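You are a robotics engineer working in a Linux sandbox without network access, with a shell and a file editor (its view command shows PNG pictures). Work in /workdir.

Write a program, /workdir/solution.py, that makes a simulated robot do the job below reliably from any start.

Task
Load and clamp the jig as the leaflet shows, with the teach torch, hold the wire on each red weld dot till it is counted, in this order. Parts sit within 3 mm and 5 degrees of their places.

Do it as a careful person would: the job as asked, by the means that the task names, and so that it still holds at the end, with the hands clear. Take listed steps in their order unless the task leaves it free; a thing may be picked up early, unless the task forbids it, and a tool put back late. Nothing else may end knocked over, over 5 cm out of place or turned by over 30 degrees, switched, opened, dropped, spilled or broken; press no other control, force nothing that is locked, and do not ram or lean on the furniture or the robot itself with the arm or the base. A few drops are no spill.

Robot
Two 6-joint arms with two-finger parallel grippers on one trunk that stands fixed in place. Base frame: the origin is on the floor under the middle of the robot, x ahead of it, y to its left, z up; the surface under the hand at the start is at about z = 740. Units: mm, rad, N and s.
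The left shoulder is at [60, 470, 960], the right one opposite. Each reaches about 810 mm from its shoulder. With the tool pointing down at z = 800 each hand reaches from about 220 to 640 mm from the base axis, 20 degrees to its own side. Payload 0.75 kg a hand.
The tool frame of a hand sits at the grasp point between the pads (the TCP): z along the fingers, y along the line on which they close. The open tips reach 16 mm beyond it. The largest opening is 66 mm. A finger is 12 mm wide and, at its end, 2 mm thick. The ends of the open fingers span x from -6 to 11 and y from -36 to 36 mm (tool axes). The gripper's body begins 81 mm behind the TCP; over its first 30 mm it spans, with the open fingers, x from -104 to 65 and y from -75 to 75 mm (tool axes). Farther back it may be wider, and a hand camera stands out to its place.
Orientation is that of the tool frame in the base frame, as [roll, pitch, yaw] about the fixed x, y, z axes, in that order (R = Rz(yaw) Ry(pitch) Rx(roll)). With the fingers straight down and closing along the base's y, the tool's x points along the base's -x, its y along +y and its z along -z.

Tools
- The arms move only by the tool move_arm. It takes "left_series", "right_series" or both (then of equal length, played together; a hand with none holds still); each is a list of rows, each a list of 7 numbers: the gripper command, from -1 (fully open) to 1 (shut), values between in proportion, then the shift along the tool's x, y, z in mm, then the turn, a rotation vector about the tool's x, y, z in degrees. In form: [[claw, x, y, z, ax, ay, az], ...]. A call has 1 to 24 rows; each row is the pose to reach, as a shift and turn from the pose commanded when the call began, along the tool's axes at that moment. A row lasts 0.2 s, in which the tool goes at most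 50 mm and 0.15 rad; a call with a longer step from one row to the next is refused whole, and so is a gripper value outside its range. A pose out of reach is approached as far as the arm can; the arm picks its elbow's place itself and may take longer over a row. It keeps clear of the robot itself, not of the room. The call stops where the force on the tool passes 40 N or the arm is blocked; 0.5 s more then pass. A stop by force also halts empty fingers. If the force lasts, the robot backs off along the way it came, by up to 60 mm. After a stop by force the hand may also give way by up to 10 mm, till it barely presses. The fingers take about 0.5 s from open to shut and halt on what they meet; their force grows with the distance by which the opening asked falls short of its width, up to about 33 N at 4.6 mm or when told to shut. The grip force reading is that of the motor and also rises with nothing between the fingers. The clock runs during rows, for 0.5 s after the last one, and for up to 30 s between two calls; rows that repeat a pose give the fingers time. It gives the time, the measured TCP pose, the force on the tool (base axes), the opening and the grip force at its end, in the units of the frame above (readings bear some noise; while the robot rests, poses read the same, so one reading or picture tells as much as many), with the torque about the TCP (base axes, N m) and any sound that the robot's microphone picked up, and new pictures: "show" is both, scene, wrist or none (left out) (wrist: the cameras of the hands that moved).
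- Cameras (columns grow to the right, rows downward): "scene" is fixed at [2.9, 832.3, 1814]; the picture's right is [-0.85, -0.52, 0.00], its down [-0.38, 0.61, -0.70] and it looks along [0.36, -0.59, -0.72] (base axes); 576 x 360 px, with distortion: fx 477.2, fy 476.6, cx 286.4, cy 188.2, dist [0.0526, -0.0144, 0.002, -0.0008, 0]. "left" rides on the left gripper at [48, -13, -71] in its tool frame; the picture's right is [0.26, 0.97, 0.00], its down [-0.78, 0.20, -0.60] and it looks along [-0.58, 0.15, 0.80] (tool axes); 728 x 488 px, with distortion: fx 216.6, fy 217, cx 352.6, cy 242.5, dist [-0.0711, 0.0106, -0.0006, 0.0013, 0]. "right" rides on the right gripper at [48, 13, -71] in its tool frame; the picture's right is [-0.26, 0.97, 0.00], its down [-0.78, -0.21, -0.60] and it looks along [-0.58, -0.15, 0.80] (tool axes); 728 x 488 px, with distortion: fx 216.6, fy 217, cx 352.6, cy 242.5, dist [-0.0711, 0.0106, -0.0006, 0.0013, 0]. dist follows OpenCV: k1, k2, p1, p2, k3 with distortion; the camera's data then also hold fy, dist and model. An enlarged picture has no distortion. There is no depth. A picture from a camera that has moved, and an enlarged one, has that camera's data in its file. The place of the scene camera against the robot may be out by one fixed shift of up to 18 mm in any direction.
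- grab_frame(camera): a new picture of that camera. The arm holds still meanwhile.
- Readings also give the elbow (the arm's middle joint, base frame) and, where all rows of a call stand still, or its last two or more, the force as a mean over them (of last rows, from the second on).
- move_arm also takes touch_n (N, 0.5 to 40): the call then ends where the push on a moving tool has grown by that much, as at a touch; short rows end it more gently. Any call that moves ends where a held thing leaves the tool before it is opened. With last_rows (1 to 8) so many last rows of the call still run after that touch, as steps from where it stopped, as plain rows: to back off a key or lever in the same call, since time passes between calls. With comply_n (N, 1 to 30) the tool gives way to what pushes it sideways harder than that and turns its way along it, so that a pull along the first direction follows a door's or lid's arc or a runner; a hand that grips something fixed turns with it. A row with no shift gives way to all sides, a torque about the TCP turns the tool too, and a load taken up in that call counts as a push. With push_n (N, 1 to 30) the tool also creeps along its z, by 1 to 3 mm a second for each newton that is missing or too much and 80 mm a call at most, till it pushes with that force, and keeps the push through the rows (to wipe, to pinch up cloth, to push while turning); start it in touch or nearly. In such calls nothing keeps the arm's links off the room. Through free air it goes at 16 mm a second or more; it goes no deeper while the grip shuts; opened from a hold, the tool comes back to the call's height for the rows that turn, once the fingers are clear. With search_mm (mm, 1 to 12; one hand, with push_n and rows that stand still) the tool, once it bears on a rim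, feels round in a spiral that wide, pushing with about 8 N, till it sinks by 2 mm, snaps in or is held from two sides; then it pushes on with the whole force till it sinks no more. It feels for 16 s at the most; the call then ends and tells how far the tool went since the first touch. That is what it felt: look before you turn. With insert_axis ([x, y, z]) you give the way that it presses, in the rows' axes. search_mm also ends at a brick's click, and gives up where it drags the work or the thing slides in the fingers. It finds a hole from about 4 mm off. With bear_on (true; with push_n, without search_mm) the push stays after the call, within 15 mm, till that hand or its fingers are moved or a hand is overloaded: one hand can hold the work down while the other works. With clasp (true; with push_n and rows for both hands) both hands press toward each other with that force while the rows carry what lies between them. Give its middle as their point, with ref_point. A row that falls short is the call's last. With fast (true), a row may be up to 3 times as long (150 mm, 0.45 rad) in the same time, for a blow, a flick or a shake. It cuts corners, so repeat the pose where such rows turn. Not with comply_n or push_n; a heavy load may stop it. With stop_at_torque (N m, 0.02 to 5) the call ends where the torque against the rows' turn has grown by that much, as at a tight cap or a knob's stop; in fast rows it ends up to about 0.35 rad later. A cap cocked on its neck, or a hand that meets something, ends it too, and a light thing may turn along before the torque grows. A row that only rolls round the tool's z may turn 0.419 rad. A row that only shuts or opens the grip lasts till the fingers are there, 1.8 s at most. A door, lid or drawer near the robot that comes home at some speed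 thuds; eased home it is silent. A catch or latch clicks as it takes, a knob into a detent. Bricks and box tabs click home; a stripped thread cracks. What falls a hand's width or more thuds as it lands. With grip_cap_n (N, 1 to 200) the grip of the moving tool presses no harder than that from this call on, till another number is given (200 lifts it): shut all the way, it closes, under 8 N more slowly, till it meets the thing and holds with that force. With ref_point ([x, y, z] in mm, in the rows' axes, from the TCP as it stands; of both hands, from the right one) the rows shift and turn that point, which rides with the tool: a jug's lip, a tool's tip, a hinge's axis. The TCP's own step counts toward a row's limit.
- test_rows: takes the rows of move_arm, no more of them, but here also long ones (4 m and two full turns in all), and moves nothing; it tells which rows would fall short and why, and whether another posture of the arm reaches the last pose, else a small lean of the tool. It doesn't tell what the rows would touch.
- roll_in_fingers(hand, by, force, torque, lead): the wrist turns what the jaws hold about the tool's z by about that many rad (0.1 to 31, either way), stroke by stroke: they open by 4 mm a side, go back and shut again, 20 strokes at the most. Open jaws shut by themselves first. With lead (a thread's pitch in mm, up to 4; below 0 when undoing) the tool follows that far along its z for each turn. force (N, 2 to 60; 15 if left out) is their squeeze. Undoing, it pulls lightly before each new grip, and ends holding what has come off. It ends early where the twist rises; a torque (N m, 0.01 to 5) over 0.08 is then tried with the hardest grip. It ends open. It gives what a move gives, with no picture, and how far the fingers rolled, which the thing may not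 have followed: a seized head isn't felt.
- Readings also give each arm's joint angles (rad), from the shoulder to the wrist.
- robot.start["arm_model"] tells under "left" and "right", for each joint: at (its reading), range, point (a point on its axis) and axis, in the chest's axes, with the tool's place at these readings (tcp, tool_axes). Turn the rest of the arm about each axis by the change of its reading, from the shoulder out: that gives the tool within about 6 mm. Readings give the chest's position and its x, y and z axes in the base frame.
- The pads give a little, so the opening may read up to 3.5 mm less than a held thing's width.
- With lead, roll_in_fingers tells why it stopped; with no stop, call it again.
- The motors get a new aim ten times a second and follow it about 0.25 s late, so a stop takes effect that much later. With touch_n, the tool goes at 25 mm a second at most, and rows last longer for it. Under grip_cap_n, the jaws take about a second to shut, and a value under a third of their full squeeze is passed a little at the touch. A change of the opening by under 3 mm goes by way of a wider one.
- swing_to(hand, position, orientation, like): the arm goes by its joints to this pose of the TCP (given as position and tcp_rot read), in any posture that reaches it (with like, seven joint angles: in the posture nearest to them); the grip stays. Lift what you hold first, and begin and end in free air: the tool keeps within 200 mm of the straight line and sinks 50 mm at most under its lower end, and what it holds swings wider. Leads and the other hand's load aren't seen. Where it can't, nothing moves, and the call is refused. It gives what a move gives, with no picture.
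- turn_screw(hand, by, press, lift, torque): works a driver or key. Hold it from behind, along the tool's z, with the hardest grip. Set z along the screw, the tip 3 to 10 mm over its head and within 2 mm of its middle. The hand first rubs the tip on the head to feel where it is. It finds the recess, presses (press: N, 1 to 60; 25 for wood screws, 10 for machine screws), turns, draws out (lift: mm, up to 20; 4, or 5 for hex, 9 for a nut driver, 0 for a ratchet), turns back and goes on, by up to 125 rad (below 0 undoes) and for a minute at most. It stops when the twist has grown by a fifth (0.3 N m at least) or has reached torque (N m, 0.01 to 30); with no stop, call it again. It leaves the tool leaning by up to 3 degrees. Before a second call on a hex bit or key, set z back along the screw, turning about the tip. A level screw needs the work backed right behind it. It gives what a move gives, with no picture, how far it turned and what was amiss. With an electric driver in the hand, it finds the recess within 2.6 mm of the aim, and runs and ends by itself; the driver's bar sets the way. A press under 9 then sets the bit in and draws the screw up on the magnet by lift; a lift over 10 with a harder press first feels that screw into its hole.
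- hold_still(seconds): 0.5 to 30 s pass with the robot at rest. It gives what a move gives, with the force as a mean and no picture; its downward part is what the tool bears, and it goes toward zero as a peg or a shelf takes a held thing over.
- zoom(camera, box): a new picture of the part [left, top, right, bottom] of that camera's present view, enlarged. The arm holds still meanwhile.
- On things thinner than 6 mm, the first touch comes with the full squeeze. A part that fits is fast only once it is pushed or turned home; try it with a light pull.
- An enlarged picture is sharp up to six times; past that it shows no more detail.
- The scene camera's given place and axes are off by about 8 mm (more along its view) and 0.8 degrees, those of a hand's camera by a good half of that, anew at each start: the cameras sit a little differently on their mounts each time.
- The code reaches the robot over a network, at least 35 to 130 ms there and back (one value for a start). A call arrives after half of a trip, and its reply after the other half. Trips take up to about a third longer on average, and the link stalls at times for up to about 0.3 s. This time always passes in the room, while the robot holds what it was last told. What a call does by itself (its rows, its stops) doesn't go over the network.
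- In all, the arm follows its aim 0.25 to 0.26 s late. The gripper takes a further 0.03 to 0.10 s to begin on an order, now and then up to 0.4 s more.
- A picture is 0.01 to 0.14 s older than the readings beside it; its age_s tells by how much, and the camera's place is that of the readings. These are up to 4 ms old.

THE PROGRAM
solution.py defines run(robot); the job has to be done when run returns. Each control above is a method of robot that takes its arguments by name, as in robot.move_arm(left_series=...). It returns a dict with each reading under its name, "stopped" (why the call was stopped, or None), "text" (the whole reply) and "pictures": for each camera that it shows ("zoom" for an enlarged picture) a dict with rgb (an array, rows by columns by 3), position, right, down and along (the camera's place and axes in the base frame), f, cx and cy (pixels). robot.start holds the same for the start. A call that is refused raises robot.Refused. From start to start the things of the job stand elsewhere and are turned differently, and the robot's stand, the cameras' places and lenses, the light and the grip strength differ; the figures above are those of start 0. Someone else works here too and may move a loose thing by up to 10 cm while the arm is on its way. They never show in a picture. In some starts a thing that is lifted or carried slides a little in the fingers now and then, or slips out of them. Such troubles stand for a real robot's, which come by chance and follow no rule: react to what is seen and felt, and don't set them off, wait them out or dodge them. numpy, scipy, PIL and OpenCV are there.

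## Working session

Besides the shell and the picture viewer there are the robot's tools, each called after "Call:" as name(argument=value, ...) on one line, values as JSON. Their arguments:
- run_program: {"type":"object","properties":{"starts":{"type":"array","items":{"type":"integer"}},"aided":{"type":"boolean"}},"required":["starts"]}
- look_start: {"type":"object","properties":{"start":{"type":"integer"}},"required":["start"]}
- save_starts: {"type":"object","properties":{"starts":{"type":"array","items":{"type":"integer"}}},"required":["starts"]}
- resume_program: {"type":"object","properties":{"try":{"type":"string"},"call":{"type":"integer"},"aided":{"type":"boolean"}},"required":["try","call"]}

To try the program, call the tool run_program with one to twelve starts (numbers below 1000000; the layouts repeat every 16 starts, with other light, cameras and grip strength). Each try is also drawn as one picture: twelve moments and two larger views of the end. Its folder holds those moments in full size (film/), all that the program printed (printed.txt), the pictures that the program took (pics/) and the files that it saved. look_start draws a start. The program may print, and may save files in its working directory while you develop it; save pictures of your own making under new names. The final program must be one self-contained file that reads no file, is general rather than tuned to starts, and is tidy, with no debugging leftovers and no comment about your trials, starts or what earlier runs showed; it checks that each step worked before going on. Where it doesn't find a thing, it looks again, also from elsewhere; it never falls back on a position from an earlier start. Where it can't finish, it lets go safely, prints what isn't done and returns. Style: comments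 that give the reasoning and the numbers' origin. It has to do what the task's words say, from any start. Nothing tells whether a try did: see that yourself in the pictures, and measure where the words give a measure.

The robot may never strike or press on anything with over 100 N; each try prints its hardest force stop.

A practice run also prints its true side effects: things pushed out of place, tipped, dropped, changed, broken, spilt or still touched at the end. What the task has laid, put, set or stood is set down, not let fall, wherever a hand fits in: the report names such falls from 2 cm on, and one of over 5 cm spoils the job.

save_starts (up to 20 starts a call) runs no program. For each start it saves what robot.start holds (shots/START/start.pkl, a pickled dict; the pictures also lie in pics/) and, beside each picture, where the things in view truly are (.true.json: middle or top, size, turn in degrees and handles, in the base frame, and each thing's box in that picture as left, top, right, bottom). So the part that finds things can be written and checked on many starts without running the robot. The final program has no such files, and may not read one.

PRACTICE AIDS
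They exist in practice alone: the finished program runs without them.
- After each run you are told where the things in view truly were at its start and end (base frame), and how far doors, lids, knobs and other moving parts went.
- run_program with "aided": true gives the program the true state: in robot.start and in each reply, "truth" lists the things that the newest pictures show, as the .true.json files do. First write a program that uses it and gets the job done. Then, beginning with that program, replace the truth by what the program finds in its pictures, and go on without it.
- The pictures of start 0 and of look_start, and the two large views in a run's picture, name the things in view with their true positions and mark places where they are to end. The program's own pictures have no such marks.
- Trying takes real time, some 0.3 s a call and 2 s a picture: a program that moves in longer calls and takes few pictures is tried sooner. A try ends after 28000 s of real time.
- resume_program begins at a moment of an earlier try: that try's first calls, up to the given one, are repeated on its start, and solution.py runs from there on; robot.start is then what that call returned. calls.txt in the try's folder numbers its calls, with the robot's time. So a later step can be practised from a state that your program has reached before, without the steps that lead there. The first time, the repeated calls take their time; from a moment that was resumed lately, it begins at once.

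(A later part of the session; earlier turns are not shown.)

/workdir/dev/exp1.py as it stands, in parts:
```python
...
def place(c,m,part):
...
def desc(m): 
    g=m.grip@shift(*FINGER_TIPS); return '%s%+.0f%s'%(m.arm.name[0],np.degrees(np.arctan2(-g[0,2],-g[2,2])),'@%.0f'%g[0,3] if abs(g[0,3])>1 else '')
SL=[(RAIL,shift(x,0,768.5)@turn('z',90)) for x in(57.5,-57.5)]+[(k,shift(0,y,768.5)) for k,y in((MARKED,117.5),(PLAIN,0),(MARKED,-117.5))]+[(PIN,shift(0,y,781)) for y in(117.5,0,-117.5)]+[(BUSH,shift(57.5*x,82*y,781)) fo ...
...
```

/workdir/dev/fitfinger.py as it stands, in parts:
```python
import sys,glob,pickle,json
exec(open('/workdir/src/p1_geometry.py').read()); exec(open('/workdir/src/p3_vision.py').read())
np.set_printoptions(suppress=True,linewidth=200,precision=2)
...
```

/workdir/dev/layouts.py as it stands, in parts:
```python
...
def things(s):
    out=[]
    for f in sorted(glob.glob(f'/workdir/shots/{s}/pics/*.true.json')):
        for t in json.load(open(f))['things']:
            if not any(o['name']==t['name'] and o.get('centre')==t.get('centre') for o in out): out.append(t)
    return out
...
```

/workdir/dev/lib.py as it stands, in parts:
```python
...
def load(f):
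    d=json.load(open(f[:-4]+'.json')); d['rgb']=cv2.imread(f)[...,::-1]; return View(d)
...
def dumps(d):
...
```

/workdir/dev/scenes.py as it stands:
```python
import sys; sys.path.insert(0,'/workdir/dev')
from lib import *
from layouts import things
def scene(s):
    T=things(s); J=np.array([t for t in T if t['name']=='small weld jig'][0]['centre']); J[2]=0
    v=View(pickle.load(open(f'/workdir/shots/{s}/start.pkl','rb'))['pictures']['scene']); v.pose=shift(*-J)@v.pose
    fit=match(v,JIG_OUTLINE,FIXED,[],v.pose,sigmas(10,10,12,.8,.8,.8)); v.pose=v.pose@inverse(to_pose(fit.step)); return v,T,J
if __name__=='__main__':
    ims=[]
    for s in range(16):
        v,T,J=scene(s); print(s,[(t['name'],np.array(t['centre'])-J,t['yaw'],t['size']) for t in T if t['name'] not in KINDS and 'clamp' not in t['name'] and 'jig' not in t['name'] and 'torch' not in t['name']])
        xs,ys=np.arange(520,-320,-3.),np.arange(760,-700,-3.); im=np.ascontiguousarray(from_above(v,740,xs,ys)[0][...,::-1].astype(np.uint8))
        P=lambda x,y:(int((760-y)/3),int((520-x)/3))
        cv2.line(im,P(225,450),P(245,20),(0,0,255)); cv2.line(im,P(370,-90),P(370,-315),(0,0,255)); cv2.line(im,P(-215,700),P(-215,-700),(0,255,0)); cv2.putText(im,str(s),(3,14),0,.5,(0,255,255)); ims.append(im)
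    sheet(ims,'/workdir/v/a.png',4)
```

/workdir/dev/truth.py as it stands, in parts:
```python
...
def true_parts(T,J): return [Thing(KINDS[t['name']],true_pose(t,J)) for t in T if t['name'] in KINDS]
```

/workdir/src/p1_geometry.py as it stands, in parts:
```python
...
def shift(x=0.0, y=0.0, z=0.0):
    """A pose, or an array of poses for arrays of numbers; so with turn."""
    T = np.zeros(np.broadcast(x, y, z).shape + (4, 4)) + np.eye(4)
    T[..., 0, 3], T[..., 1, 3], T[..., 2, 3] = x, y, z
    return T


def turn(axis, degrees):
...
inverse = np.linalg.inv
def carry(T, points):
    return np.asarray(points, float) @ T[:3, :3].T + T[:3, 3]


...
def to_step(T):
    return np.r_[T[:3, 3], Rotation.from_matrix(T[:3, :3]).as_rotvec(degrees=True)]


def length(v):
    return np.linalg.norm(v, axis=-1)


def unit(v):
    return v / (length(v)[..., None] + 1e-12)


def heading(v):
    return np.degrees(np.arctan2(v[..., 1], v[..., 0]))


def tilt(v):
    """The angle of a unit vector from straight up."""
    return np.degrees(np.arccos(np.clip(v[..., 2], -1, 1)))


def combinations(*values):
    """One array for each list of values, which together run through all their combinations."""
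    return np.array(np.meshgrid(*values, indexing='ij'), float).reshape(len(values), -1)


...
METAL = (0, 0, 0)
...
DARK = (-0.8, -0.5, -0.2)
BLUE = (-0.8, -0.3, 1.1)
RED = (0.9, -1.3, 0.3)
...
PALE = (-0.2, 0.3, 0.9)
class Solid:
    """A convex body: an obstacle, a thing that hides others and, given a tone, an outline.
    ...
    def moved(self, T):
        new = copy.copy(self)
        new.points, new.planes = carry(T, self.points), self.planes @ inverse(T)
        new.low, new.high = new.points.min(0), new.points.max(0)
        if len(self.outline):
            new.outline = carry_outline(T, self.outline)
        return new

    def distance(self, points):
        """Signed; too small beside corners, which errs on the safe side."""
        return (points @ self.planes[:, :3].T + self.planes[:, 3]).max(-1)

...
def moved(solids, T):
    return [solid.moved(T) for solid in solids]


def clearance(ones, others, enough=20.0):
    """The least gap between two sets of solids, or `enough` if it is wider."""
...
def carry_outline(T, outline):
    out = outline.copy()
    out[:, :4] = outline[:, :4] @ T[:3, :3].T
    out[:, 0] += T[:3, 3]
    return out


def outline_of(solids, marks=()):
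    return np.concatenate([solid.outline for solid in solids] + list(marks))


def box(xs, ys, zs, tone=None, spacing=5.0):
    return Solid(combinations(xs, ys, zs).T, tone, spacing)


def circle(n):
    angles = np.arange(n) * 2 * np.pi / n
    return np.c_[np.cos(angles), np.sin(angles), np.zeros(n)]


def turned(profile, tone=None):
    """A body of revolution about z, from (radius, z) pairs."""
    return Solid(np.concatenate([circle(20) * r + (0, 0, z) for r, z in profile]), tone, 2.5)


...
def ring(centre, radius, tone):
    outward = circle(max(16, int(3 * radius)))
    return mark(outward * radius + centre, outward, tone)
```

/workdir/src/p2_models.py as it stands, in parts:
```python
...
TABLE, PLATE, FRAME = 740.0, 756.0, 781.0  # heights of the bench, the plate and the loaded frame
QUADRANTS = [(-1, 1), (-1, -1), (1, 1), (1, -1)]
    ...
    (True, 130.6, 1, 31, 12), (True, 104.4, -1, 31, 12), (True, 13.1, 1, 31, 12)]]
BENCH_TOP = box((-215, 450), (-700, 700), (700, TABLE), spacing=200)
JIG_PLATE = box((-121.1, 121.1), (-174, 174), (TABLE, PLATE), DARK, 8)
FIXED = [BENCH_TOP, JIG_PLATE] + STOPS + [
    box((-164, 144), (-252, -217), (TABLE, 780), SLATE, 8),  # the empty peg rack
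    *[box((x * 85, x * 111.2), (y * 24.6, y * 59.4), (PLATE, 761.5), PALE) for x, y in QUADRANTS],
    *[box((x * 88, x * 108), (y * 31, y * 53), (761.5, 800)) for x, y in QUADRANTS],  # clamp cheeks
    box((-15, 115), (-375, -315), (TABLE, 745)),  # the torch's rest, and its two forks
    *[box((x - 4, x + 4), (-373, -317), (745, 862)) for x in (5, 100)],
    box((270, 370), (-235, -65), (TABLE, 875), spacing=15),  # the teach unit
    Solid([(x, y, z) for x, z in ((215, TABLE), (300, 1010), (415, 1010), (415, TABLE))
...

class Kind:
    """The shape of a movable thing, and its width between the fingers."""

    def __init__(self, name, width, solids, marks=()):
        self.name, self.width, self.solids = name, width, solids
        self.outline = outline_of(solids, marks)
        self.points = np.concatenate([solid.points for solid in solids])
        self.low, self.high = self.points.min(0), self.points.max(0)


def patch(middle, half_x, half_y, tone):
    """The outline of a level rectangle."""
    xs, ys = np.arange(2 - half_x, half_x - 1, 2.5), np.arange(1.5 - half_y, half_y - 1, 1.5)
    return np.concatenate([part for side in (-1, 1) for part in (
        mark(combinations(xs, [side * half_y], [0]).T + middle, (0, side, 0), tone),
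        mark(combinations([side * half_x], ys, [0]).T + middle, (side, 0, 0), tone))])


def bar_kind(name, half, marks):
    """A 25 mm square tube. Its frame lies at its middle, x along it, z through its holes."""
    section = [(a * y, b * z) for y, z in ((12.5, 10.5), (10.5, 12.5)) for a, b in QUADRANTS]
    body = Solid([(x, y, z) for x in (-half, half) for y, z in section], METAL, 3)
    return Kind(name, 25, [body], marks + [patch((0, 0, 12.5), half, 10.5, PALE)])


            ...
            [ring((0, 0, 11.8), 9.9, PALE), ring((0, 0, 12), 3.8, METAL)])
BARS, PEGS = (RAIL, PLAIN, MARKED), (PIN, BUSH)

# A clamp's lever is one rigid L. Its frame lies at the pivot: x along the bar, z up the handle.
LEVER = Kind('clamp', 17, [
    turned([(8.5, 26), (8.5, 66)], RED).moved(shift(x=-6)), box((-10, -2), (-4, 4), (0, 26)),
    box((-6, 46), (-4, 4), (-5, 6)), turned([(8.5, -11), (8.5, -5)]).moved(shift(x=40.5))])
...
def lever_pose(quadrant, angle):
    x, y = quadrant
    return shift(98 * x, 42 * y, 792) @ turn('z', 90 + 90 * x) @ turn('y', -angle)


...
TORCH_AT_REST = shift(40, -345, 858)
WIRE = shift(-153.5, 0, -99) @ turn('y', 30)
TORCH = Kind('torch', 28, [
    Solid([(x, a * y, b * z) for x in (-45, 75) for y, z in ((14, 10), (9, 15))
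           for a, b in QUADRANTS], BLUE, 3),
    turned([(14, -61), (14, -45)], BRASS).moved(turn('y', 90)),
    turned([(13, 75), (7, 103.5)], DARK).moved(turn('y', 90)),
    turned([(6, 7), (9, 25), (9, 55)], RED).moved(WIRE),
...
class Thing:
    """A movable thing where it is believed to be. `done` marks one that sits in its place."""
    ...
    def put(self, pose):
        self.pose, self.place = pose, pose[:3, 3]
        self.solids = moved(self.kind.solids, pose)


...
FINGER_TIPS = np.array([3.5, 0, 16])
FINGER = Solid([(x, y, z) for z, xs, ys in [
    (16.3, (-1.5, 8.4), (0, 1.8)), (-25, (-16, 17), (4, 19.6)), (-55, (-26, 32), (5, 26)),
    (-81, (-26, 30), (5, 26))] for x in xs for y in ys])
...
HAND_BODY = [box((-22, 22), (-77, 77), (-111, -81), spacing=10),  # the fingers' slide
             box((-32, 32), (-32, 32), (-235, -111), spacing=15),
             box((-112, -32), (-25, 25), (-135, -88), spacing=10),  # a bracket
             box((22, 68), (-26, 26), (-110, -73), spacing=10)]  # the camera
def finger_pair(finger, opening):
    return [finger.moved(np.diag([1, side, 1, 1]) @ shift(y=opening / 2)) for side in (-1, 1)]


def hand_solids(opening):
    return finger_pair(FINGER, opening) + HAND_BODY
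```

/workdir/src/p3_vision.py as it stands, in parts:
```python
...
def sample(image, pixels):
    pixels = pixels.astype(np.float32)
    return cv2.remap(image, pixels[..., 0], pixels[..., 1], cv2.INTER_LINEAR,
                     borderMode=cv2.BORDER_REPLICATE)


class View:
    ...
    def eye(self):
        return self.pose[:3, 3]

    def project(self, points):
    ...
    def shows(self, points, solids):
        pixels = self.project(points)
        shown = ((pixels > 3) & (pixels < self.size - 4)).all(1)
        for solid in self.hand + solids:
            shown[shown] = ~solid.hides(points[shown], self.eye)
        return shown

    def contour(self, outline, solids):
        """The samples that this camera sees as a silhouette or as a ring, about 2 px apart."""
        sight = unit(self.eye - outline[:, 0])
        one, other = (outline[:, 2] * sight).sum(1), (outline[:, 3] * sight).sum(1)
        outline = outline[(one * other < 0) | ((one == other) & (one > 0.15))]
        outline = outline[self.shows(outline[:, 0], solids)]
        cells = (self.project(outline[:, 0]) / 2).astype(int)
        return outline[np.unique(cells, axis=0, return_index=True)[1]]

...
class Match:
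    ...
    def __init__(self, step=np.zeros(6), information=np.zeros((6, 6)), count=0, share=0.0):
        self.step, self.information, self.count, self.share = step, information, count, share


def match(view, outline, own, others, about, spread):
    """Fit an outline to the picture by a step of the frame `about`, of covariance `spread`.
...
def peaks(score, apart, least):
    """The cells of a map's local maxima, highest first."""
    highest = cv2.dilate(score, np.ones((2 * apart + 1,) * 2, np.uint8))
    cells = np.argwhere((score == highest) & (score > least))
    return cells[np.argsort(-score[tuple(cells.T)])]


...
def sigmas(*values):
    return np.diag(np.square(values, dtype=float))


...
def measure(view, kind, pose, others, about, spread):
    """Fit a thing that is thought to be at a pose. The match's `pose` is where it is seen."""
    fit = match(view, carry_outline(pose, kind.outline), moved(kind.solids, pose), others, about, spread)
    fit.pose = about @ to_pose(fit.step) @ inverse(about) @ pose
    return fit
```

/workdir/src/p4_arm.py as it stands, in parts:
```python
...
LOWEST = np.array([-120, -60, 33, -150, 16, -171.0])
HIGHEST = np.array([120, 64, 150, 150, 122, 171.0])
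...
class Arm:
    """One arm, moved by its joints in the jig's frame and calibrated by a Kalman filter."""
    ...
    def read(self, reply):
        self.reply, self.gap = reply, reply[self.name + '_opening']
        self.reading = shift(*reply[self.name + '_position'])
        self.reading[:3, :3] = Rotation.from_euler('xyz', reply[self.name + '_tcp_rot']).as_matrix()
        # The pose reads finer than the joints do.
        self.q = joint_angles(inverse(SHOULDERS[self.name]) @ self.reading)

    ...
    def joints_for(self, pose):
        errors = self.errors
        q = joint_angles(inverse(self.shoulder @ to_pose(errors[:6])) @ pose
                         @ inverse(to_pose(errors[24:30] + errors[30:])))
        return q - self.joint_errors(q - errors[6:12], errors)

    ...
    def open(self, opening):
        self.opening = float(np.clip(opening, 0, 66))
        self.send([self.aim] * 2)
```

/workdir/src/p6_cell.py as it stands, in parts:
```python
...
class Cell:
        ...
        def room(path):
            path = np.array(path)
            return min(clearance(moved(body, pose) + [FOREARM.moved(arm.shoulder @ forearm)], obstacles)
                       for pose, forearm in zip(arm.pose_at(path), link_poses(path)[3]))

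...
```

View /workdir/v/a.png

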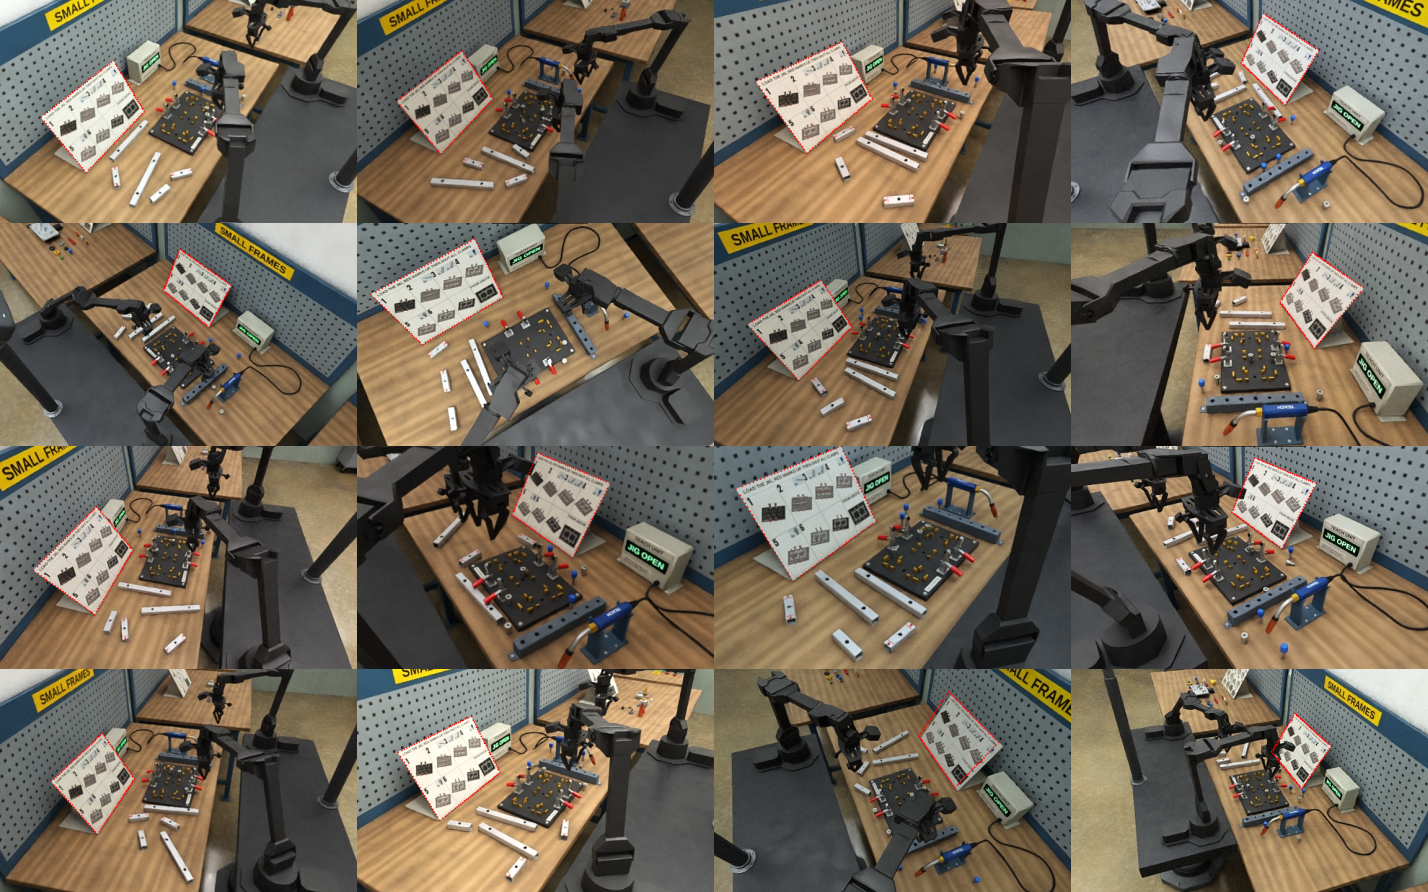

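```bash
cd /workdir && git init -q 2>/dev/null; cp -r src /workdir/dev/src_ctx2 && mv src/p6_cell.py src/p7_cell.py && mv src/p5_plan.py src/p6_plan.py && mv src/p4_arm.py src/p5_arm.py && rm -rf .git && cat > dev/ed.py <<'E'
def sub(f,a,b,n=1):
    p='/workdir/src/'+f if '/' not in f else f; t=open(p).read(); assert t.count(a)>=1,('missing',f,a[:60]); assert n==0 or t.count(a)==n,('count',t.count(a),a[:60]); open(p,'w').write(t.replace(a,b))
def between(f,a,b,new):
    p='/workdir/src/'+f if '/' not in f else f; t=open(p).read(); i=t.index(a); j=t.index(b,i) if b else len(t); open(p,'w').write(t[:i]+new+t[j:])
E
python3 - <<'E'
import sys; sys.path.insert(0,'/workdir/dev')
from ed import *
f='p2_models.py'
sub(f,"box((-215, 450), (-700, 700), (700, TABLE), spacing=200)","box((-230, 480), (-690, 690), (700, TABLE), spacing=200)")
between(f,"    box((270, 370), (-235, -65)","class Kind",'''    box((368, 455), (-316, -89), (TABLE, 900), spacing=15)]  # the teach unit
BOLTS = [(x * 107.9, y * 161.8, PLATE + 1) for x, y in QUADRANTS]
JIG_OUTLINE = outline_of(FIXED, [*[ring((45 * k - 10, -234.5, 780), 6, DARK) for k in range(-3, 4)],
                                 *[ring((0, y, PLATE), 5, DARK) for y in (-117.5, 0, 117.5)],
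                                 *[ring(bolt, 6.4, PALE) for bolt in BOLTS]])


''')
between(f,"class Kind","def patch",'''class Kind:
    """The shape of a movable thing.

    Its `spins` are the turns that leave it the same. Its `rests` are the poses in which it stays
    on the level z = 0, the upright one first.
    """

    def __init__(self, name, solids, marks=(), spins=(shift(),), rests=()):
        self.name, self.solids, self.spins = name, solids, np.array(spins)
        self.outline = outline_of(solids, marks)
        self.points = np.concatenate([solid.points for solid in solids])
        self.low, self.high = self.points.min(0), self.points.max(0)
        self.corners = combinations(*zip(self.low, self.high)).T
        self.rests = [shift(z=-carry(T, self.points)[:, 2].min()) @ T for T in rests]


''')
between(f,"def bar_kind","BARS, PEGS",'''def bar_kind(name, half, holes, marks=()):
    """A 25 mm square tube. Its frame lies at its middle, x along it, z through its holes."""
    section = [(a * y, b * z) for y, z in ((12.5, 10.5), (10.5, 12.5)) for a, b in QUADRANTS]
    body = Solid([(x, y, z) for x in (-half, half) for y, z in section], METAL, 3)
    rolls = turn('x', [0, 90, 180, 270])
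    faces = [carry_outline(roll, patch((0, 0, 12.5), half, 10.5, PALE)) for roll in rolls]
    faces += [carry_outline(roll, ring((x, 0, 12.5), radius, DARK)) for roll in rolls[::2] for x, radius in holes]
    spins = [turn('z', yaw) @ turn('x', roll) for roll in ([0] if marks else [0, 180]) for yaw in (0, 180)]
    return Kind(name, [body], [*faces, *marks], spins, [*rolls, *turn('y', [-90, 90])])


def peg_kind(name, head, stem, marks, lying):
    """Its frame lies under its head, z up its axis. It stands, lies, or stands on its head."""
    return Kind(name, [head, stem], marks, turn('z', np.arange(0, 360, 15)), turn('y', [0, lying, 180]))


DOT = 40.5  # from the middle of a marked tube
RAIL = bar_kind('rail', 130, [(-82, 6.3), (82, 6.3)])
PLAIN = bar_kind('plain tube', 44.5, [(0, 5.3)])
MARKED = bar_kind('marked tube', 44.5, [(0, 5.3)], [ring((x, 0, 12.5), 3.5, RED) for x in (-DOT, DOT)]
                  + [patch((x, 0, 12.5), 1, 9, RED) for x in (-33, 33)])
PIN = peg_kind('pin', turned([(8, 0), (10, 2), (10, 19), (8, 21)], BLUE),
               turned([(3.5, -37), (5, -34), (5, 0)], METAL), [ring((0, 0, 21), 8, PALE)], 82)
BUSH = peg_kind('bush', turned([(9, 0), (10, 1.2), (10, 11.6), (9.6, 12)], METAL),
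                turned([(4.7, -24), (6, -22), (6, 0)], METAL),
                [ring((0, 0, 11.8), 9.9, PALE), ring((0, 0, 12), 3.8, METAL)], 80)
''')
sub(f,"BARS, PEGS = (RAIL, PLAIN, MARKED), (PIN, BUSH)\n",'''BARS, PEGS = (RAIL, MARKED, PLAIN), (PIN, BUSH)

# The parts' places in the leaflet's order, far ones first so that no hand reaches over a part.
SLOTS = [*[(RAIL, shift(x, 0, PLATE + 12.5) @ turn('z', 90)) for x in (57.5, -57.5)],
         *[(kind, shift(0, y, PLATE + 12.5)) for kind, y in ((MARKED, 117.5), (PLAIN, 0), (MARKED, -117.5))],
         *[(PIN, shift(0, y, FRAME)) for y in (117.5, 0, -117.5)],
         *[(BUSH, shift(x, y, FRAME)) for y in (82, -82) for x in (57.5, -57.5)]]

# The leaflet is a board that leans back, behind the jig. Its frame lies at the middle of its foot.
LEAFLET = Kind('leaflet', [
    Solid([(x + thick, y, z) for x, z in ((0, 3), (146, 265)) for thick in (0, 2) for y in (-210, 210)], PALE, 12),
    Solid([(x, y, z) for x, z in ((5, 0), (150, 260), (195, 0)) for y in (-208, 208)], spacing=20)])
''')
sub(f,"Kind('clamp', 17, [","Kind('clamp', [")
sub(f,"Kind('torch', 28, [","Kind('torch', [")
f='p3_vision.py'
sub(f,"""        outline = outline[(one * other < 0) | ((one == other) & (one > 0.15))]
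""","""        lit = (outline[:, 4] != PALE).any(1) | (outline[:, 2, 2] > 0.6)  # metal is pale only from above
        outline = outline[(one * other < 0) | ((one == other) & (one > 0.15) & lit)]
""")
sub(f,'''        self.step, self.information, self.count, self.share = step, information, count, share
''','''        self.step, self.information, self.count, self.share = step, information, count, share
        # Even a wrong outline finds some edge for half of its samples.
        self.evidence = count * (1 - 0.55 / share) if count else -np.inf
''')
E
cat > src/p4_parts.py <<'E'


# ------------------------------------------------------------------ recognising parts

SURE = 0.72  # the share of an outline that has to lie on edges
# Pale things that are no parts: the plate's bolts and label, the rack's screws.
DECOYS = [*[turned([(9, 0), (9, 6)]).moved(shift(*bolt)) for bolt in BOLTS],
          box((-118, -88), (62, 150), (PLATE, PLATE + 1), spacing=20),
          box((-186, 166), (-246, -223), (TABLE, TABLE + 8), spacing=50)]


def rested(kind, pose):
    """The nearest pose in which a part rests on the bench or on the plate."""
    rest = max(kind.rests, key=lambda rest: rest[2, :3] @ pose[2, :3])
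    level = PLATE if JIG_PLATE.distance(np.r_[pose[:2, 3], TABLE + 8]) < 0 else TABLE
    return shift(*pose[:2, 3], level) @ turn('z', heading((pose @ inverse(rest))[:3, 0])) @ rest


def levelled(kind, pose):
    """A peg looks the same however it is spun. When it leans, its y is kept level."""
    if kind in PEGS and 10 < tilt(pose[:3, 2]) < 170:
        return shift(*pose[:3, 3]) @ turn('z', heading(pose[:3, 2])) @ turn('y', tilt(pose[:3, 2]))
    return pose


def distance_between(kind, one, other):
    """How far a part's ends are apart in two poses; for a bar, those of its top face."""
    ends = [(0, 0, 0), (0, 0, kind.high[2])] if kind in PEGS else [kind.high * (x, 0, 1) for x in (-1, 1)]
    return min(length(carry(one @ spin, ends) - carry(other, ends)).max() for spin in kind.spins)


def has_colour(view, kind, pixels):
    """Pins are blue. The other parts are grey from above, and about as bright as the wood is red."""
    red, _, blue = np.moveaxis(sample(view.rgb, pixels), -1, 0)
    if kind is PIN:
        return blue > 1.8 * red + 20
    reds, _, blues = view.rgb[::8, ::8].reshape(-1, 3).T
    wood = (blues < 0.7 * reds) & (blues > 0.3 * reds) & (reds > 60)
    return (blue > 0.78 * red) & (red > 0.7 * np.median(np.r_[reds[wood], 160]))


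def colour_map(view, kind, known):
    """Where that colour shows on nothing known, in 2 mm cells at the height of a lying bar's top."""
    xs, ys = np.arange(-300, 380, 2.0), np.arange(-720, 720, 2.0)
    points = combinations(xs, ys, [TABLE + 25]).T.reshape(len(xs), len(ys), 3)
    pixels = view.project(points)
    found = has_colour(view, kind, pixels) & (pixels > 0).all(-1) & (pixels < view.size).all(-1)
    beyond = view.eye + (points[found] - view.eye) * (view.eye[2] - TABLE - 1) / (view.eye[2] - TABLE - 25)
    found[found] = view.shows(beyond, known + DECOYS)
    return found.astype(np.float32), points


def peg_suspects(view, kind, known):
    """Points on the sight lines of patches that could be a peg's head."""
    found, points = colour_map(view, kind, known)
    found = cv2.morphologyEx(found, cv2.MORPH_CLOSE, np.ones((3, 3)))
    _, _, stats, centres = cv2.connectedComponentsWithStats(found.astype(np.uint8))
    sized = (stats[:, 4] >= 12) & (stats[:, 2:4].max(1) < 30) & (stats[:, 4] > 2 * stats[:, 2:4].max(1))
    return [points[[round(row)], round(column)] for column, row in centres[sized][np.argsort(-stats[sized, 4])]]


def bar_suspects(view, kind, known):
    """The ends of strips of a bar's size: pale inside, and not so beside them or beyond either end."""
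    found, points = colour_map(view, kind, known)
    half = kind.high[0]
    cells = np.arange(-int(half / 2) - 10, int(half / 2) + 11) * 2.0
    x, y = np.meshgrid(cells, cells, indexing='ij')
    ways, scores = circle(180)[:90], []
    for way in ways:
        along, across = x * way[0] + y * way[1], abs(y * way[0] - x * way[1])
        inside, beside, *ends = [
            cv2.filter2D(found, -1, np.float32(area / area.sum()), borderType=cv2.BORDER_CONSTANT) for area in (
                (abs(along) < half) & (across < 10), (abs(along) < half) & (abs(across - 16) < 2),
                (abs(along - half - 12) < 5) & (across < 10), (abs(along + half + 12) < 5) & (across < 10))]
        scores.append(inside - 0.5 * beside - 0.6 * np.maximum(*ends))
    best = np.argmax(scores, 0)
    return [points[i, j] + np.outer((-half, half), ways[best[i, j]])
            for i, j in peaks(np.max(scores, 0), 10, 0.5)[:6]]


def peg_poses(kind, eye, ends):
    """Poses with the head on this sight line: first standing, then in every rest, then propped up."""
    head = kind.solids[0].high * (0, 0, 1)

    def on_line(rest, yaw, level):
        pose = shift(z=level) @ turn('z', yaw) @ rest
        anchor = carry(pose, head / 2) + (head / 2 if kind is BUSH else 0)  # only a bush's top is pale
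        return shift(*eye + (ends[0] - eye) * (eye - anchor)[2] / (eye - ends[0])[2] - anchor) @ pose

    upright, lying, inverted = kind.rests
    fallen = [(inverted, 0)] + [(lying, yaw) for yaw in range(0, 360, 20)]
    yield [on_line(upright, 0, level) for level in (TABLE, PLATE)]
    yield [on_line(*way, level) for way in fallen for level in (TABLE, PLATE)]
    yield [on_line(*way, level) for way in fallen + [(upright, 0)] for level in (PLATE + 12, FRAME)]


def bar_poses(kind, eye, ends):
    """Poses with the top's ends on these sight lines: on the bench, rolled over, then propped up."""
    def on_lines(levels, roll):
        a, b = eye + (ends - eye) * ((eye[2] - 25 - np.array(levels)) / (eye - ends)[:, 2])[:, None]
        top = shift(*(a + b) / 2) @ turn('z', heading(b - a)) @ turn('y', tilt(unit(b - a)) - 90)
        return top @ turn('x', roll % 90 - 90 * (roll % 90 > 45)) @ shift(z=-12.5) @ turn('x', 90 * round(roll / 90))

    yield [on_lines((TABLE, TABLE), roll) for roll in (0, 90, 180, 270)]
    heights = combinations(*[np.arange(TABLE, TABLE + 61, 15)] * 2).T
    yield [on_lines(levels, roll) for levels in heights for roll in (0, 90)]
    yield [on_lines(levels, roll) for levels in heights for roll in (-25, 25)]


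def best_fit(view, kind, poses, others):
    """Fit a part from each of these poses, both resting level and askew, and give the best match."""
    size = np.degrees(1 / np.maximum(length(kind.corners[:, None] * (1 - np.eye(3))).max(0), 25))  # per mm
    fits = []
    for pose in poses:
        rest = rested(kind, pose)
        if distance_between(kind, pose, rest) < 7:
            # It may seem a little high or tilted, since the camera's pose is no better than that.
            fits.append(measure(view, kind, rest, others, shift(*rest[:3, 3]), sigmas(4, 4, 2.5, 0.7, 0.7, 3 * size[2])))
            fits[-1].evidence += 4  # the likelier case
        fits.append(measure(view, kind, pose, others, pose, sigmas(4, 4, 4, *4 * size)))
    best = max(fits, key=lambda fit: fit.evidence)
    if kind in BARS:  # which face is up shows only in the holes and marks
        for pose in best.pose @ turn('x', [90, 180, 270]):
            fit = measure(view, kind, pose, others, pose, sigmas(1, 1, 1, 0.3, 0.3, 0.3))
            best = fit if fit.evidence > best.evidence + 4 else best
    return best


def identify(view, kinds, ends, others):
    """The part of one of these kinds that a suspect is, or None."""
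    poses_of, found = peg_poses if kinds[0] in PEGS else bar_poses, []
    for poses in poses_of(kinds[0], view.eye, ends):
        found += [(best_fit(view, kind, poses, others), kind) for kind in kinds]
        # Marks down, a marked tube looks like the plain one: that has the first claim.
        fit, kind = max(found, key=lambda pair: pair[0].evidence + 5 * (pair[1] is PLAIN))
        if fit.share > 0.85:
            break
    if fit.share > SURE and fit.count > 30 and BENCH_TOP.distance(np.r_[fit.pose[:2, 3], TABLE - 1]) < 0:
        return Thing(kind, levelled(kind, fit.pose))
    return None


def is_gone(view, part, others):
    """Whether the place of a part's top is in plain view and lacks its colour."""
    body = part.solids[0]
    top = body.points[body.points[:, 2] > body.high[2] - 3]
    top = 0.7 * top + 0.3 * top.mean(0)
    near = length(part.place - view.eye) < 320 and tilt(unit(view.eye - part.place)) < 50
    return near and view.shows(top, others).all() and not has_colour(view, part.kind, view.project(top)[None]).any()
E
cat > src/p6_plan.py <<'E'


# ------------------------------------------------------------------ planning

def hold(along, height, lean, deep=0.0):
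    """The tool's pose, leaning about the closing line, its tips `deep` beyond (along, 0, height)."""
    return shift(along, 0, height) @ turn('y', 180 + lean) @ shift(z=deep) @ shift(*-FINGER_TIPS)


def holds_of(kind):
    """The ways to hold a kind of part: the tool's poses in its frame, its widths there, their costs."""
    leans = np.array([0, 10, 20, 28, 35, 42, 48, 55])
    if kind in BARS:
        offsets = range(-75, 76, 15) if kind is RAIL else (-25, -10, 0, 10, 25)
        roll, along, lean = combinations((0, 90, 180, 270), offsets, np.union1d(leans, -leans))
        return turn('x', roll) @ hold(along, -3, lean), np.full(len(lean), 25), (along / 25) ** 2
    # By the head from any side; by the stem where a fallen peg's head is hemmed in.
    head, stem = kind.solids
    ways = [(max(7.5, head.high[2] / 2), lean, 2 * head.high[0], 0) for lean in (*leans, 65, 80, 95, 110)]
    ways += [(height, lean, 2 * stem.high[0], 2) for height in (-13, stem.low[2] + 7) for lean in (80, 95, 110, 130)]
    height, lean, width, cost = np.r_[ways, np.array(ways[1:]) * (1, -1, 1, 1)].T
    return hold(0, height, lean, 3.5), width, cost


def strain(q):
    """What a posture costs: nothing in mid-range, much near the limits, where moves get rough."""
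    margins = np.minimum(q - LOWEST, HIGHEST - q)
    cost = 4 * (np.maximum(1 - margins / (20, 6, 25, 30, 20, 15), 0) ** 2).sum(-1)
    return np.where((margins > (1, 1, 1, 3, 2, 3)).all(-1), cost, np.inf)


def reach_cost(arm, tools):
    """What it costs an arm to grip or let go at these poses, and to lift straight up from them.

    The fingers have to close about level, and the less they lean the better.
    """
    lean = tilt(-tools[..., :3, 2])
    costs = np.where((abs(tools[..., 2, 1]) < 0.6) & (lean < 58),
                     (lean / 42) ** 2 + 10 * tools[..., 2, 1] ** 2, np.inf)
    fit = np.isfinite(costs)
    low, high = arm.joints_for(tools[fit]), arm.joints_for(shift(z=60) @ tools[fit])
    costs[fit] += np.maximum(strain(low), strain(high)) + (abs(high - low).max(-1) / 25) ** 4
    return costs


def hand_gap(pose, opening, obstacles):
    """The hand's room at a pose. Its body is modelled more roughly than its fingers."""
    return clearance(moved(finger_pair(FINGER, opening), pose), obstacles,
                     clearance(moved(HAND_BODY, pose), obstacles) - 3)


def crowding(pose, opening, obstacles):
    """What the things around cost the hand, which comes and goes straight from above."""
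    gap = hand_gap(pose, opening, obstacles)
    return 12 / (gap + 1.5) - 12 / 18.5 if gap > 0.5 else np.inf


def free_spots(kind, rests, obstacles):
    """Poses in which a part can be left on the bench, and a cost for each one's lack of room."""
    obstacles = [solid for solid in obstacles if solid is not BENCH_TOP]
    spots, gaps = [], []
    for rest in rests:
        upright_peg = kind in PEGS and rest is kind.rests[0]
        x, y, yaw = combinations(np.arange(-195, 200, 30), np.arange(-300, 460, 30),
                                 [0] if upright_peg else np.arange(0, 180 if rest is kind.rests[0] else 360, 30))
        corners = carry(rest, kind.corners)
        column = box(*zip(corners.min(0)[:2], corners.max(0)[:2]), (2, 140), spacing=12)
        spots += list(shift(x, y, TABLE) @ turn('z', yaw) @ rest)
        gaps += [clearance([there], obstacles, min(25, there.low[0] - BENCH_TOP.low[0]))
                 for there in map(column.moved, shift(x, y, TABLE) @ turn('z', yaw))]
    spots, gaps = np.array(spots), np.array(gaps)
    return spots[gaps > 9], 30 / gaps[gaps > 9]


class Move:
    """One carry: the arm, its grip on the part, and the part's poses before and after."""

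    def __init__(self, part, arm, grip, width, source, target, in_jig, cost):
        self.part, self.arm, self.grip, self.width = part, arm, grip, width
        self.source, self.target, self.in_jig, self.cost = source, target, in_jig, cost


def plan_move(arms, part, slots, obstacles):
    """The next carry on a part's way to the first of these slots, or None if there is no way.

    With no slots, the way ends upright anywhere on the bench. It may lead over free spots or the
    other slots, where the part changes hands or grips. Costs are first those of reach alone; those
    of crowding, which take long to find, are added for the best way until that has them all.
    """
    kind = part.kind
    holds, widths, awkward = holds_of(kind)
    sunk = max(0, TABLE - min(solid.low[2] for solid in part.solids))
    # A peg is let go just over its seat, so that the fingertips stay off the frame.
    poses = np.array([shift(z=sunk) @ part.pose] + [shift(z=3 * (kind in PEGS)) @ slot for slot in slots])

    def reach_costs(poses):
        return np.array([[reach_cost(arm, pose @ kind.spins @ holds[:, None]) + awkward[:, None] / 2
                          for arm in arms] for pose in poses], np.float32)

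    def cheapest(carries, tolls, goals):
        least = costs.min(-1)
        while True:
            to_go, choices = np.where(goals, tolls, np.inf), []
            for _ in range(carries):
                onward = least + to_go[:, None, None]
                totals = (least + onward.min(0)).reshape(len(poses), -1)
                choices.insert(0, (totals, onward.argmin(0)))
                to_go = totals.min(1) + tolls
            if np.isinf(totals[0].min()):
                return None
            at, grasps = 0, []
            for options, ends in choices:
                way = np.unravel_index(options[at].argmin(), ends.shape)
                grasps += [(pose, *way, costs[pose][way].argmin()) for pose in (at, ends[way])]
                at = ends[way]
            if known.issuperset(grasps):
                (_, a, h, s), (at, _, _, t) = grasps[:2]
                return Move(part, arms[a], holds[h], widths[h], part.pose @ kind.spins[s],
                            poses[at] @ kind.spins[t], at <= len(slots), totals[0].min())
            at, a, h, s = grasp = min(set(grasps) - known)
            opening = widths[h] + (5 if 0 < at <= len(slots) else 8)
            costs[grasp] += crowding(poses[at] @ kind.spins[s] @ holds[h], opening, obstacles)
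            least[at, a, h] = costs[at, a, h].min()
            known.add(grasp)

    costs, known, plans = reach_costs(poses), set(), []
    tolls = np.r_[np.inf, np.zeros(len(slots))]
    if slots:
        plans.append(cheapest(1, tolls, np.arange(len(poses)) == 1))
    fallen = distance_between(kind, part.pose, shift(*part.place) @ turn('z', heading(part.pose[:3, 0]))) > 9
    # A fallen peg may be laid down another way round; a rolled bar is righted by standing it on end.
    rests = kind.rests[:1] + ((kind.rests[1:2] if kind in PEGS else kind.rests[4:5]) if fallen else [])
    for carries in (2, 3, 4) if slots else (1, 2, 3):
        if any(plan and plan.cost < 7 * (carries - 1) ** 2 for plan in plans):
            break
        if len(poses) == 1 + len(slots):
            spots, cramped = free_spots(kind, rests, obstacles)
            poses, costs = np.r_[poses, spots], np.r_[costs, reach_costs(spots)]
            tolls = np.r_[tolls, 5 + cramped + length(spots[:, :3, 3] - part.place) / 400]  # 5 a carry
        away = (length(poses[:, :3, 3] - part.place) > 60) & (poses[:, 2, 2] > 0.9)
        plans.append(cheapest(carries, tolls, np.arange(len(poses)) == 1 if slots else away))
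    return min(filter(None, plans), key=lambda plan: plan.cost, default=None)
E
cat > dev/t3.py <<'E'
import sys; sys.path.insert(0,'/workdir/dev')
from scenes import *
class R: pass
def desc(m): 
    g=m.grip@shift(*FINGER_TIPS); return '%s%+.0f%s'%(m.arm.name[0],np.degrees(np.arctan2(-g[0,2],-g[2,2])),'@%.0f'%g[0,3] if m.part.kind in BARS and abs(g[0,3])>1 else '')
def world(s):
    v,T,J=scene(s); lf=Thing(LEAFLET,measure(v,LEAFLET,shift(245,205,740),[],shift(245,205,740),sigmas(20,30,2,.3,.5,4)).pose)
    r=R(); r.start=pickle.load(open(f'/workdir/shots/{s}/start.pkl','rb')); arms=[Arm(r,n) for n in('left','right')]
    for a in arms: a.shoulder=shift(*-J)@a.shoulder
    parts=true_parts(T,J); oth=[Thing(LEVER,lever_pose(q,100)) for q in QUADRANTS]+[Thing(TORCH,TORCH_AT_REST),lf]
    return arms,parts,oth
if __name__=='__main__':
  for s in map(int,sys.argv[1:]):
    arms,parts,oth=world(s)
    obs=lambda p:FIXED+sum([t.solids for t in parts+oth if t is not p],[])
    out=[]; t0=time.time()
    def go(p,slots):
        txt=''
        for i in range(4):
            m=plan_move(arms,p,slots,obs(p))
            if not m: txt+='FAIL'; break
            txt+=('(%.0f)'%m.cost if i==0 else ',')+desc(m); p.put(levelled(p.kind,m.target))
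            if (distance_between(p.kind,p.pose,slots[0])<4 if slots else p.pose[2,2]>.9): break
        return txt
    for p in parts:
        if p.kind is BUSH and abs(p.place[0])<95 and abs(p.place[1])<155: out.append('c'+go(p,[]))
    for i,(k,tg) in enumerate(SLOTS):
        c=[p for p in parts if p.kind is k and not p.done]
        if not c: continue
        p=min(c,key=lambda p:length(p.place-tg[:3,3])); out.append(k.name[:2]+go(p,[tg]+([SLOTS[1][1]] if i==0 else [])))
        p.put(tg); p.done=True
    print(s,' '.join(out),round(time.time()-t0),flush=True)
E
export OMP_NUM_THREADS=1 OPENBLAS_NUM_THREADS=1; (timeout 550 python3 dev/t3.py 0 1 2 3 4 5 6 7 > /tmp/o1 2>&1 & timeout 550 python3 dev/t3.py 8 9 10 11 12 13 14 15 > /tmp/o2 2>&1; wait); cat /tmp/o1 /tmp/o2
```

```text
0 c(8)r-0 c(7)r-0 raFAIL ra(9)l+42@45 ma(1)l-10 pl(10)l-0,r+20 ma(10)l-0,r+10 pi(3)r-42 pi(2)r-28 pi(1)r-10 bu(3)l-28 bu(2)r-20 bu(1)r+10 bu(2)r-10 10
1 c(7)r+10 c(7)r-0 c(18)r-95,l+42 ra(20)l+28@15,r+20@60 ra(17)l+28@15,r-10@15 ma(11)l+20,r+20 pl(9)l+10@10,r-0 ma(9)l+10@10,r-0 pi(2)r+35 pi(1)r-0 bu(2)r-28 bu(1)r-0 bu(1)r-10 bu(2)r-10 25
2 c(8)r+20 ra(17)l-0,r+20@60 ra(9)l-48@-45 maFAIL pl(10)l-0,r+20 ma(10)l+10,r+10 pi(3)r-35 pi(1)r+20 pi(1)r-10 bu(4)r-42 bu(2)r-20 buFAIL bu(1)r-0 21
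3 c(7)r-0 raFAIL ra(9)l-48@-45 ma(1)l+10 pl(10)l-0,r+20 maFAIL pi(5)r+42 pi(1)r+20 pi(1)r-0 bu(3)l-28 bu(2)r-20 bu(1)r+10 bu(1)r+10 10
4 c(7)r-0 ra(13)l+42@45,r-0 ra(9)l+42@45 ma(6)l-35 pl(9)l-0,r-0 ma(9)l-0,r-0 pi(2)r-35 pi(1)r-0 pi(2)r+35 bu(2)r-20 bu(1)r-0 bu(2)r-10 bu(1)r-10 11
5 c(7)l-0 c(7)r-0 ra(11)l-48@-45 ra(9)l+20@60 ma(1)l+10 pl(10)l+10,r+20 ma(11)l+20,r-20 pi(5)l+42 pi(1)r-20 pi(1)r+10 bu(2)r-20 bu(1)r-0 bu(1)r-0 bu(2)r-20 11
6 c(7)r-20 c(7)r-0 c(7)r-0 c(7)r-0 ra(20)l+42@45,r-48@-45 ra(10)l-48@-45 ma(4)l+28 pl(10)l-0,r+20 ma(10)l-0,r+20 pi(5)r-42 pi(1)r+20 pi(5)r-42 bu(4)r-42 bu(2)r-20 bu(2)r-20 bu(1)r-0 11
7 c(7)l-20 c(9)l-35 ra(12)l+20@60 ra(2)l-0 ma(2)l-10@-10 pl(1)l+10 ma(13)l+10@10,r+10@10 pi(5)l-35 pi(1)l-20 pi(3)r+35 bu(2)l-28 bu(1)l-0 bu(2)r+28 bu(6)r-42 5
8 c(7)r-0 c(10)r+28 ra(19)l+20@60,r+20@60 ra(9)l+20@60 ma(1)l-10 pl(13)l+10@10,r+20 ma(10)l+10,r+10 pi(3)r-42 pi(1)r+20 pi(4)r-42 bu(5)r-42 bu(2)r-20 bu(2)r-20 bu(1)r+10 14
9 c(7)r-10 ra(6)r-0 ra(9)l-48@-45 ma(3)r+28 pl(12)l+20@10,r-0 maFAIL piFAIL pi(1)r-20 pi(0)r-0 bu(3)r-35 bu(1)r-0 bu(1)r-0 bu(1)r-0 10
10 c(8)l+20 c(7)l-20 c(7)l+10 ra(2)l-0 ra(2)l-0 ma(4)l+20 pl(1)l-0 ma(2)l+20 pi(13)r-42,l-0 pi(4)r-42 pi(2)r+20 bu(2)l+10 bu(1)l-0 buFAIL bu(1)l-10 9
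11 c(8)r+10 ra(9)r-48@-45 ra(9)r+42@45 ma(1)r-0 pl(9)l-0,r-0 ma(9)l-0,r-0 pi(2)r-28 pi(1)r-0 pi(0)r-0 bu(15)r-110,r+42 bu(2)r+10 bu(1)r+10 bu(1)r+10 34
12 c(7)r-0 c(7)r+10 c(7)l+20 ra(22)l+42@45,r-48@-45 ra(10)l-48@-45 ma(11)l-0,l-35 pl(13)l-0,r+28 ma(14)l+28@-10,r-0 pi(3)r-35 pi(1)r-20 pi(1)r-0 bu(4)r-42 bu(2)r-20 bu(3)r-28 bu(1)r-0 19
13 c(8)r-20 ra(10)l+20@60 ra(2)l-0 ma(1)l-0 pl(1)l+10 ma(11)l+10,r+10 pi(10)r-42,l-0 pi(2)r-35 pi(2)r+28 bu(2)l-20 buFAIL bu(3)r-28 bu(1)r-10 13
14 c(7)l-20 ra(12)l-0,l+20@60 ra(2)l-0 ma(1)l-0 pl(3)l-0@10 ma(10)l-10,r+10 piFAIL pi(2)r-35 pi(1)r+10 bu(7)l-42 bu(1)l+10 bu(2)r+28 bu(2)l-20 8
15 c(7)r-0 c(7)r-0 ra(10)l-0,r-0 ra(10)l-48@-45 maFAIL pl(9)l-0,r-0 ma(8)l-0,r-0 pi(1)r+10 pi(1)r-20 pi(1)r-10 bu(1)r-0 bu(1)r-0 bu(1)r+10 bu(2)r-20 17
```

```bash
cd /workdir && export OMP_NUM_THREADS=1 OPENBLAS_NUM_THREADS=1; cat > /tmp/a.py <<'E'
import sys; sys.path.insert(0,'/workdir/dev')
from t3 import *
for s,near in ((9,(165,62)),(14,(187,-100))):
    arms,parts,oth=world(s); p=min(parts,key=lambda p:length(p.place[:2]-near)); print(s,p.kind.name,p.place)
    obs=FIXED+sum([t.solids for t in parts+oth if t is not p and t.kind not in BARS],[])
    az,lean=combinations(np.arange(0,360,5),np.arange(-60,61,4))
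    T=p.pose@turn('z',az)@hold(0,10.5,lean,3.5)
    for a in arms:
        c=reach_cost(a,T); ok=np.flatnonzero(np.isfinite(c)); g=np.array([hand_gap(T[i],28,obs) for i in ok])
        for j in np.argsort(-g)[:5]:
            i=ok[j]; print(a.name,'az',heading(T[i][:3,2]).round(),'lean',lean[i],'cost',c[i].round(1),'gap',g[j].round(1),[round(clearance([x.moved(T[i])],obs)) for x in hand_solids(28)],a.joints_for(T[i]).round())
for s in (1,2,10,11,13):
    T=things(s); J=np.array([t for t in T if t['name']=='small weld jig'][0]['centre']); print(s,J,[(np.array(t['centre'])-J,t['yaw']) for t in T if t.get('tilt',0)>5])
E
python3 /tmp/a.py; cat > /tmp/b.py <<'E'
import sys; sys.path.insert(0,'/workdir/dev')
from scenes import *
for r in ('008_start13','008_start7','009_start9'):
  D=dumps(r); J=D[0]['J']; s=int(r.split('t')[-1]); truth=true_parts(things(s),J); sv=scene(s)[0]
  lf=Thing(LEAFLET,measure(sv,LEAFLET,shift(245,205,740),[],shift(245,205,740),sigmas(20,30,2,.3,.5,4)).pose)
  oth=[Thing(LEVER,lever_pose(q,100)) for q in QUADRANTS]+[Thing(TORCH,TORCH_AT_REST),lf]
  for d in D[0:4:2]:
    v=d['view']; found=[]; t0=time.time(); out=[]
    for kinds in ([RAIL],[PLAIN,MARKED],[PIN],[BUSH]):
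        so=lambda:sum([t.solids for t in oth+found],[])
        sus=(peg_suspects if kinds[0] in PEGS else bar_suspects)(v,kinds[0],FIXED[26:]+so()); out.append('|%d'%len(sus))
        for e in sus:
            p=identify(v,kinds,e,FIXED+so())
            if p: found.append(p); t=min(truth,key=lambda t:length(t.place-p.place)); out.append('%s%s:%.1f'%(p.kind.name[:2],'' if t.kind is p.kind else '!!',distance_between(p.kind,p.pose,t.pose))+(str(to_step(p.pose).round())+str(heading(p.pose[:3,2]).round()) if p.pose[2,2]<.98 else ''))
            else: out.append('x%s'%e.mean(0)[:2].round())
    print(r,d['side'],' '.join(out),round(time.time()-t0),flush=True)
E
timeout 560 python3 /tmp/b.py
```

```text
9 pin [163.  62. 777.]
right az 19.0 lean 36.0 cost 4.1 gap 1.1 [6, 1, 6, 20, 6, 20] [  37.   62.   45.  -17.   39. -152.]
right az 24.0 lean 36.0 cost 3.4 gap 1.1 [1, 2, 7, 20, 7, 20] [  36.   62.   47.  -12.   37. -161.]
right az 9.0 lean -52.0 cost 2.6 gap -0.2 [0, 15, 5, 20, 20, 4] [ 41.  60.  57. -60.  29.  77.]
right az 9.0 lean -48.0 cost 2.6 gap -0.7 [0, 17, 5, 20, 20, 2] [ 41.  61.  53. -48.  32.  65.]
right az 14.0 lean -48.0 cost 2.4 gap -1.5 [0, 11, 2, 20, 20, 1] [ 39.  59.  56. -45.  27.  60.]
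14 pin [ 186. -101.  777.]
1 [ 530. -190.  770.] [(array([ 6., 40., -5.]), 87.0)]
2 [480. -40. 770.] [(array([  20., -283.,  -21.]), 161.0)]
10 [430. 110. 770.] [(array([145., -76., -21.]), 106.0)]
11 [ 480. -240.  770.] [(array([ 191., -118.,  -21.]), -4.0)]
13 [480.  60. 770.] [(array([ 168., -201.,  -21.]), 0.0)]
008_start13 left |2 ra:24.9[ 58. 218. 768.  99.  13.   1.]-82.0 x[124. 334.] |2 pl:2.6 pl!!:83.2 |1 pi:1.7 |7 bu:1.0 bu:0.6 x[ 156. -188.] x[ 202. -184.] bu!!:59.6[120. 331. 756.  72.  54. -86.]-106.0 x[-106.  -92.] x[-116.   32.] 35
008_start13 right |3 ra:6.9[  43.  222.  754. -170.   -9.   -1.]90.0 ra:57.6[ 88. 207. 766.  91.  20.   7.]-73.0 x[112. 328.] |3 pl!!:27.6[-182.  133.  770.   58.   85.   80.]19.0 pl:2.9[ 170.  350.  752. -177.  -32.   -0.]70.0 pl!!:93.1[  62.  315.  752. -169.    1.    1.]93.0 |1 pi:2.0 |7 x[-148.  316.] bu:28.2[ 163. -196.  751.  -62.   62.   73.]90.0 bu:0.3 x[216. 138.] x[ 216. -142.] x[216.  18.] x[-86. 140.] 31
008_start7 left |6 ra:3.5 ra:3.7[ 43. 221. 750.   7. 179.   1.]43.0 ra:3.7[ 43. 221. 750.   7. 179.   1.]41.0 ra:2.9 ra:4.4[ 44. 222. 749.   7. 179.   1.]57.0 ra:29.6[ 45. 198. 790.   5. 127. 124.]86.0 |1 pl!!:74.8 |3 pi:3.6 pi:2.1 pi:1.2 |9 bu:0.8 x[ 18. 320.] bu:0.5 bu:53.4 x[-170.   -8.] x[ 164. -346.] x[-88.  48.] x[178.  -4.] x[-106.  -90.] 62
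008_start7 right |1 ra:58.6 |4 ma:1.9 pl!!:40.0 pl!!:100.9 pl!!:103.4[ -82.  276.  781.  -22.   14. -160.]-24.0 |2 pi:28.1[ 131. -295.  777.   16.   79.  -19.]-23.0 pi:2.1 |10 x[102. 310.] bu:0.9 bu:28.2 x[188.  32.] x[-240.  538.] bu:1.1 x[-84.  24.] x[-84. 134.] x[214. 130.] x[216.  12.] 67
009_start9 left |2 x[-160.    8.] ra:88.1[-168.   99.  761.   67.   75.   71.]5.0 |2 pl!!:2.1[148. 194. 752. 110. 131.  14.]10.0 pl!!:97.9 |2 x[ 172. -140.] pi:1.7 |12 x[-72. 220.] bu:20.7 x[108. 362.] x[-146. -174.] x[ 190. -164.] x[220. -98.] x[ -94. -114.] x[ -76. -162.] x[224. -40.] x[-76. -44.] x[ 224. -160.] x[-108.  -76.] 59
009_start9 right |2 x[-160.   16.] x[-168.   98.] |6 pl!!:32.2 pl!!:78.7 pl!!:9.5[144. 190. 757. 109. 129.  15.]3.0 x[-160.   -8.] pl!!:88.1 pl!!:89.5 |3 x[ 162. -108.] pi:0.9 x[194.  76.] |6 bu:0.4 x[24. 20.] x[-146.  -66.] x[-90. -46.] x[186.  86.] x[-116.  -32.] 71
```

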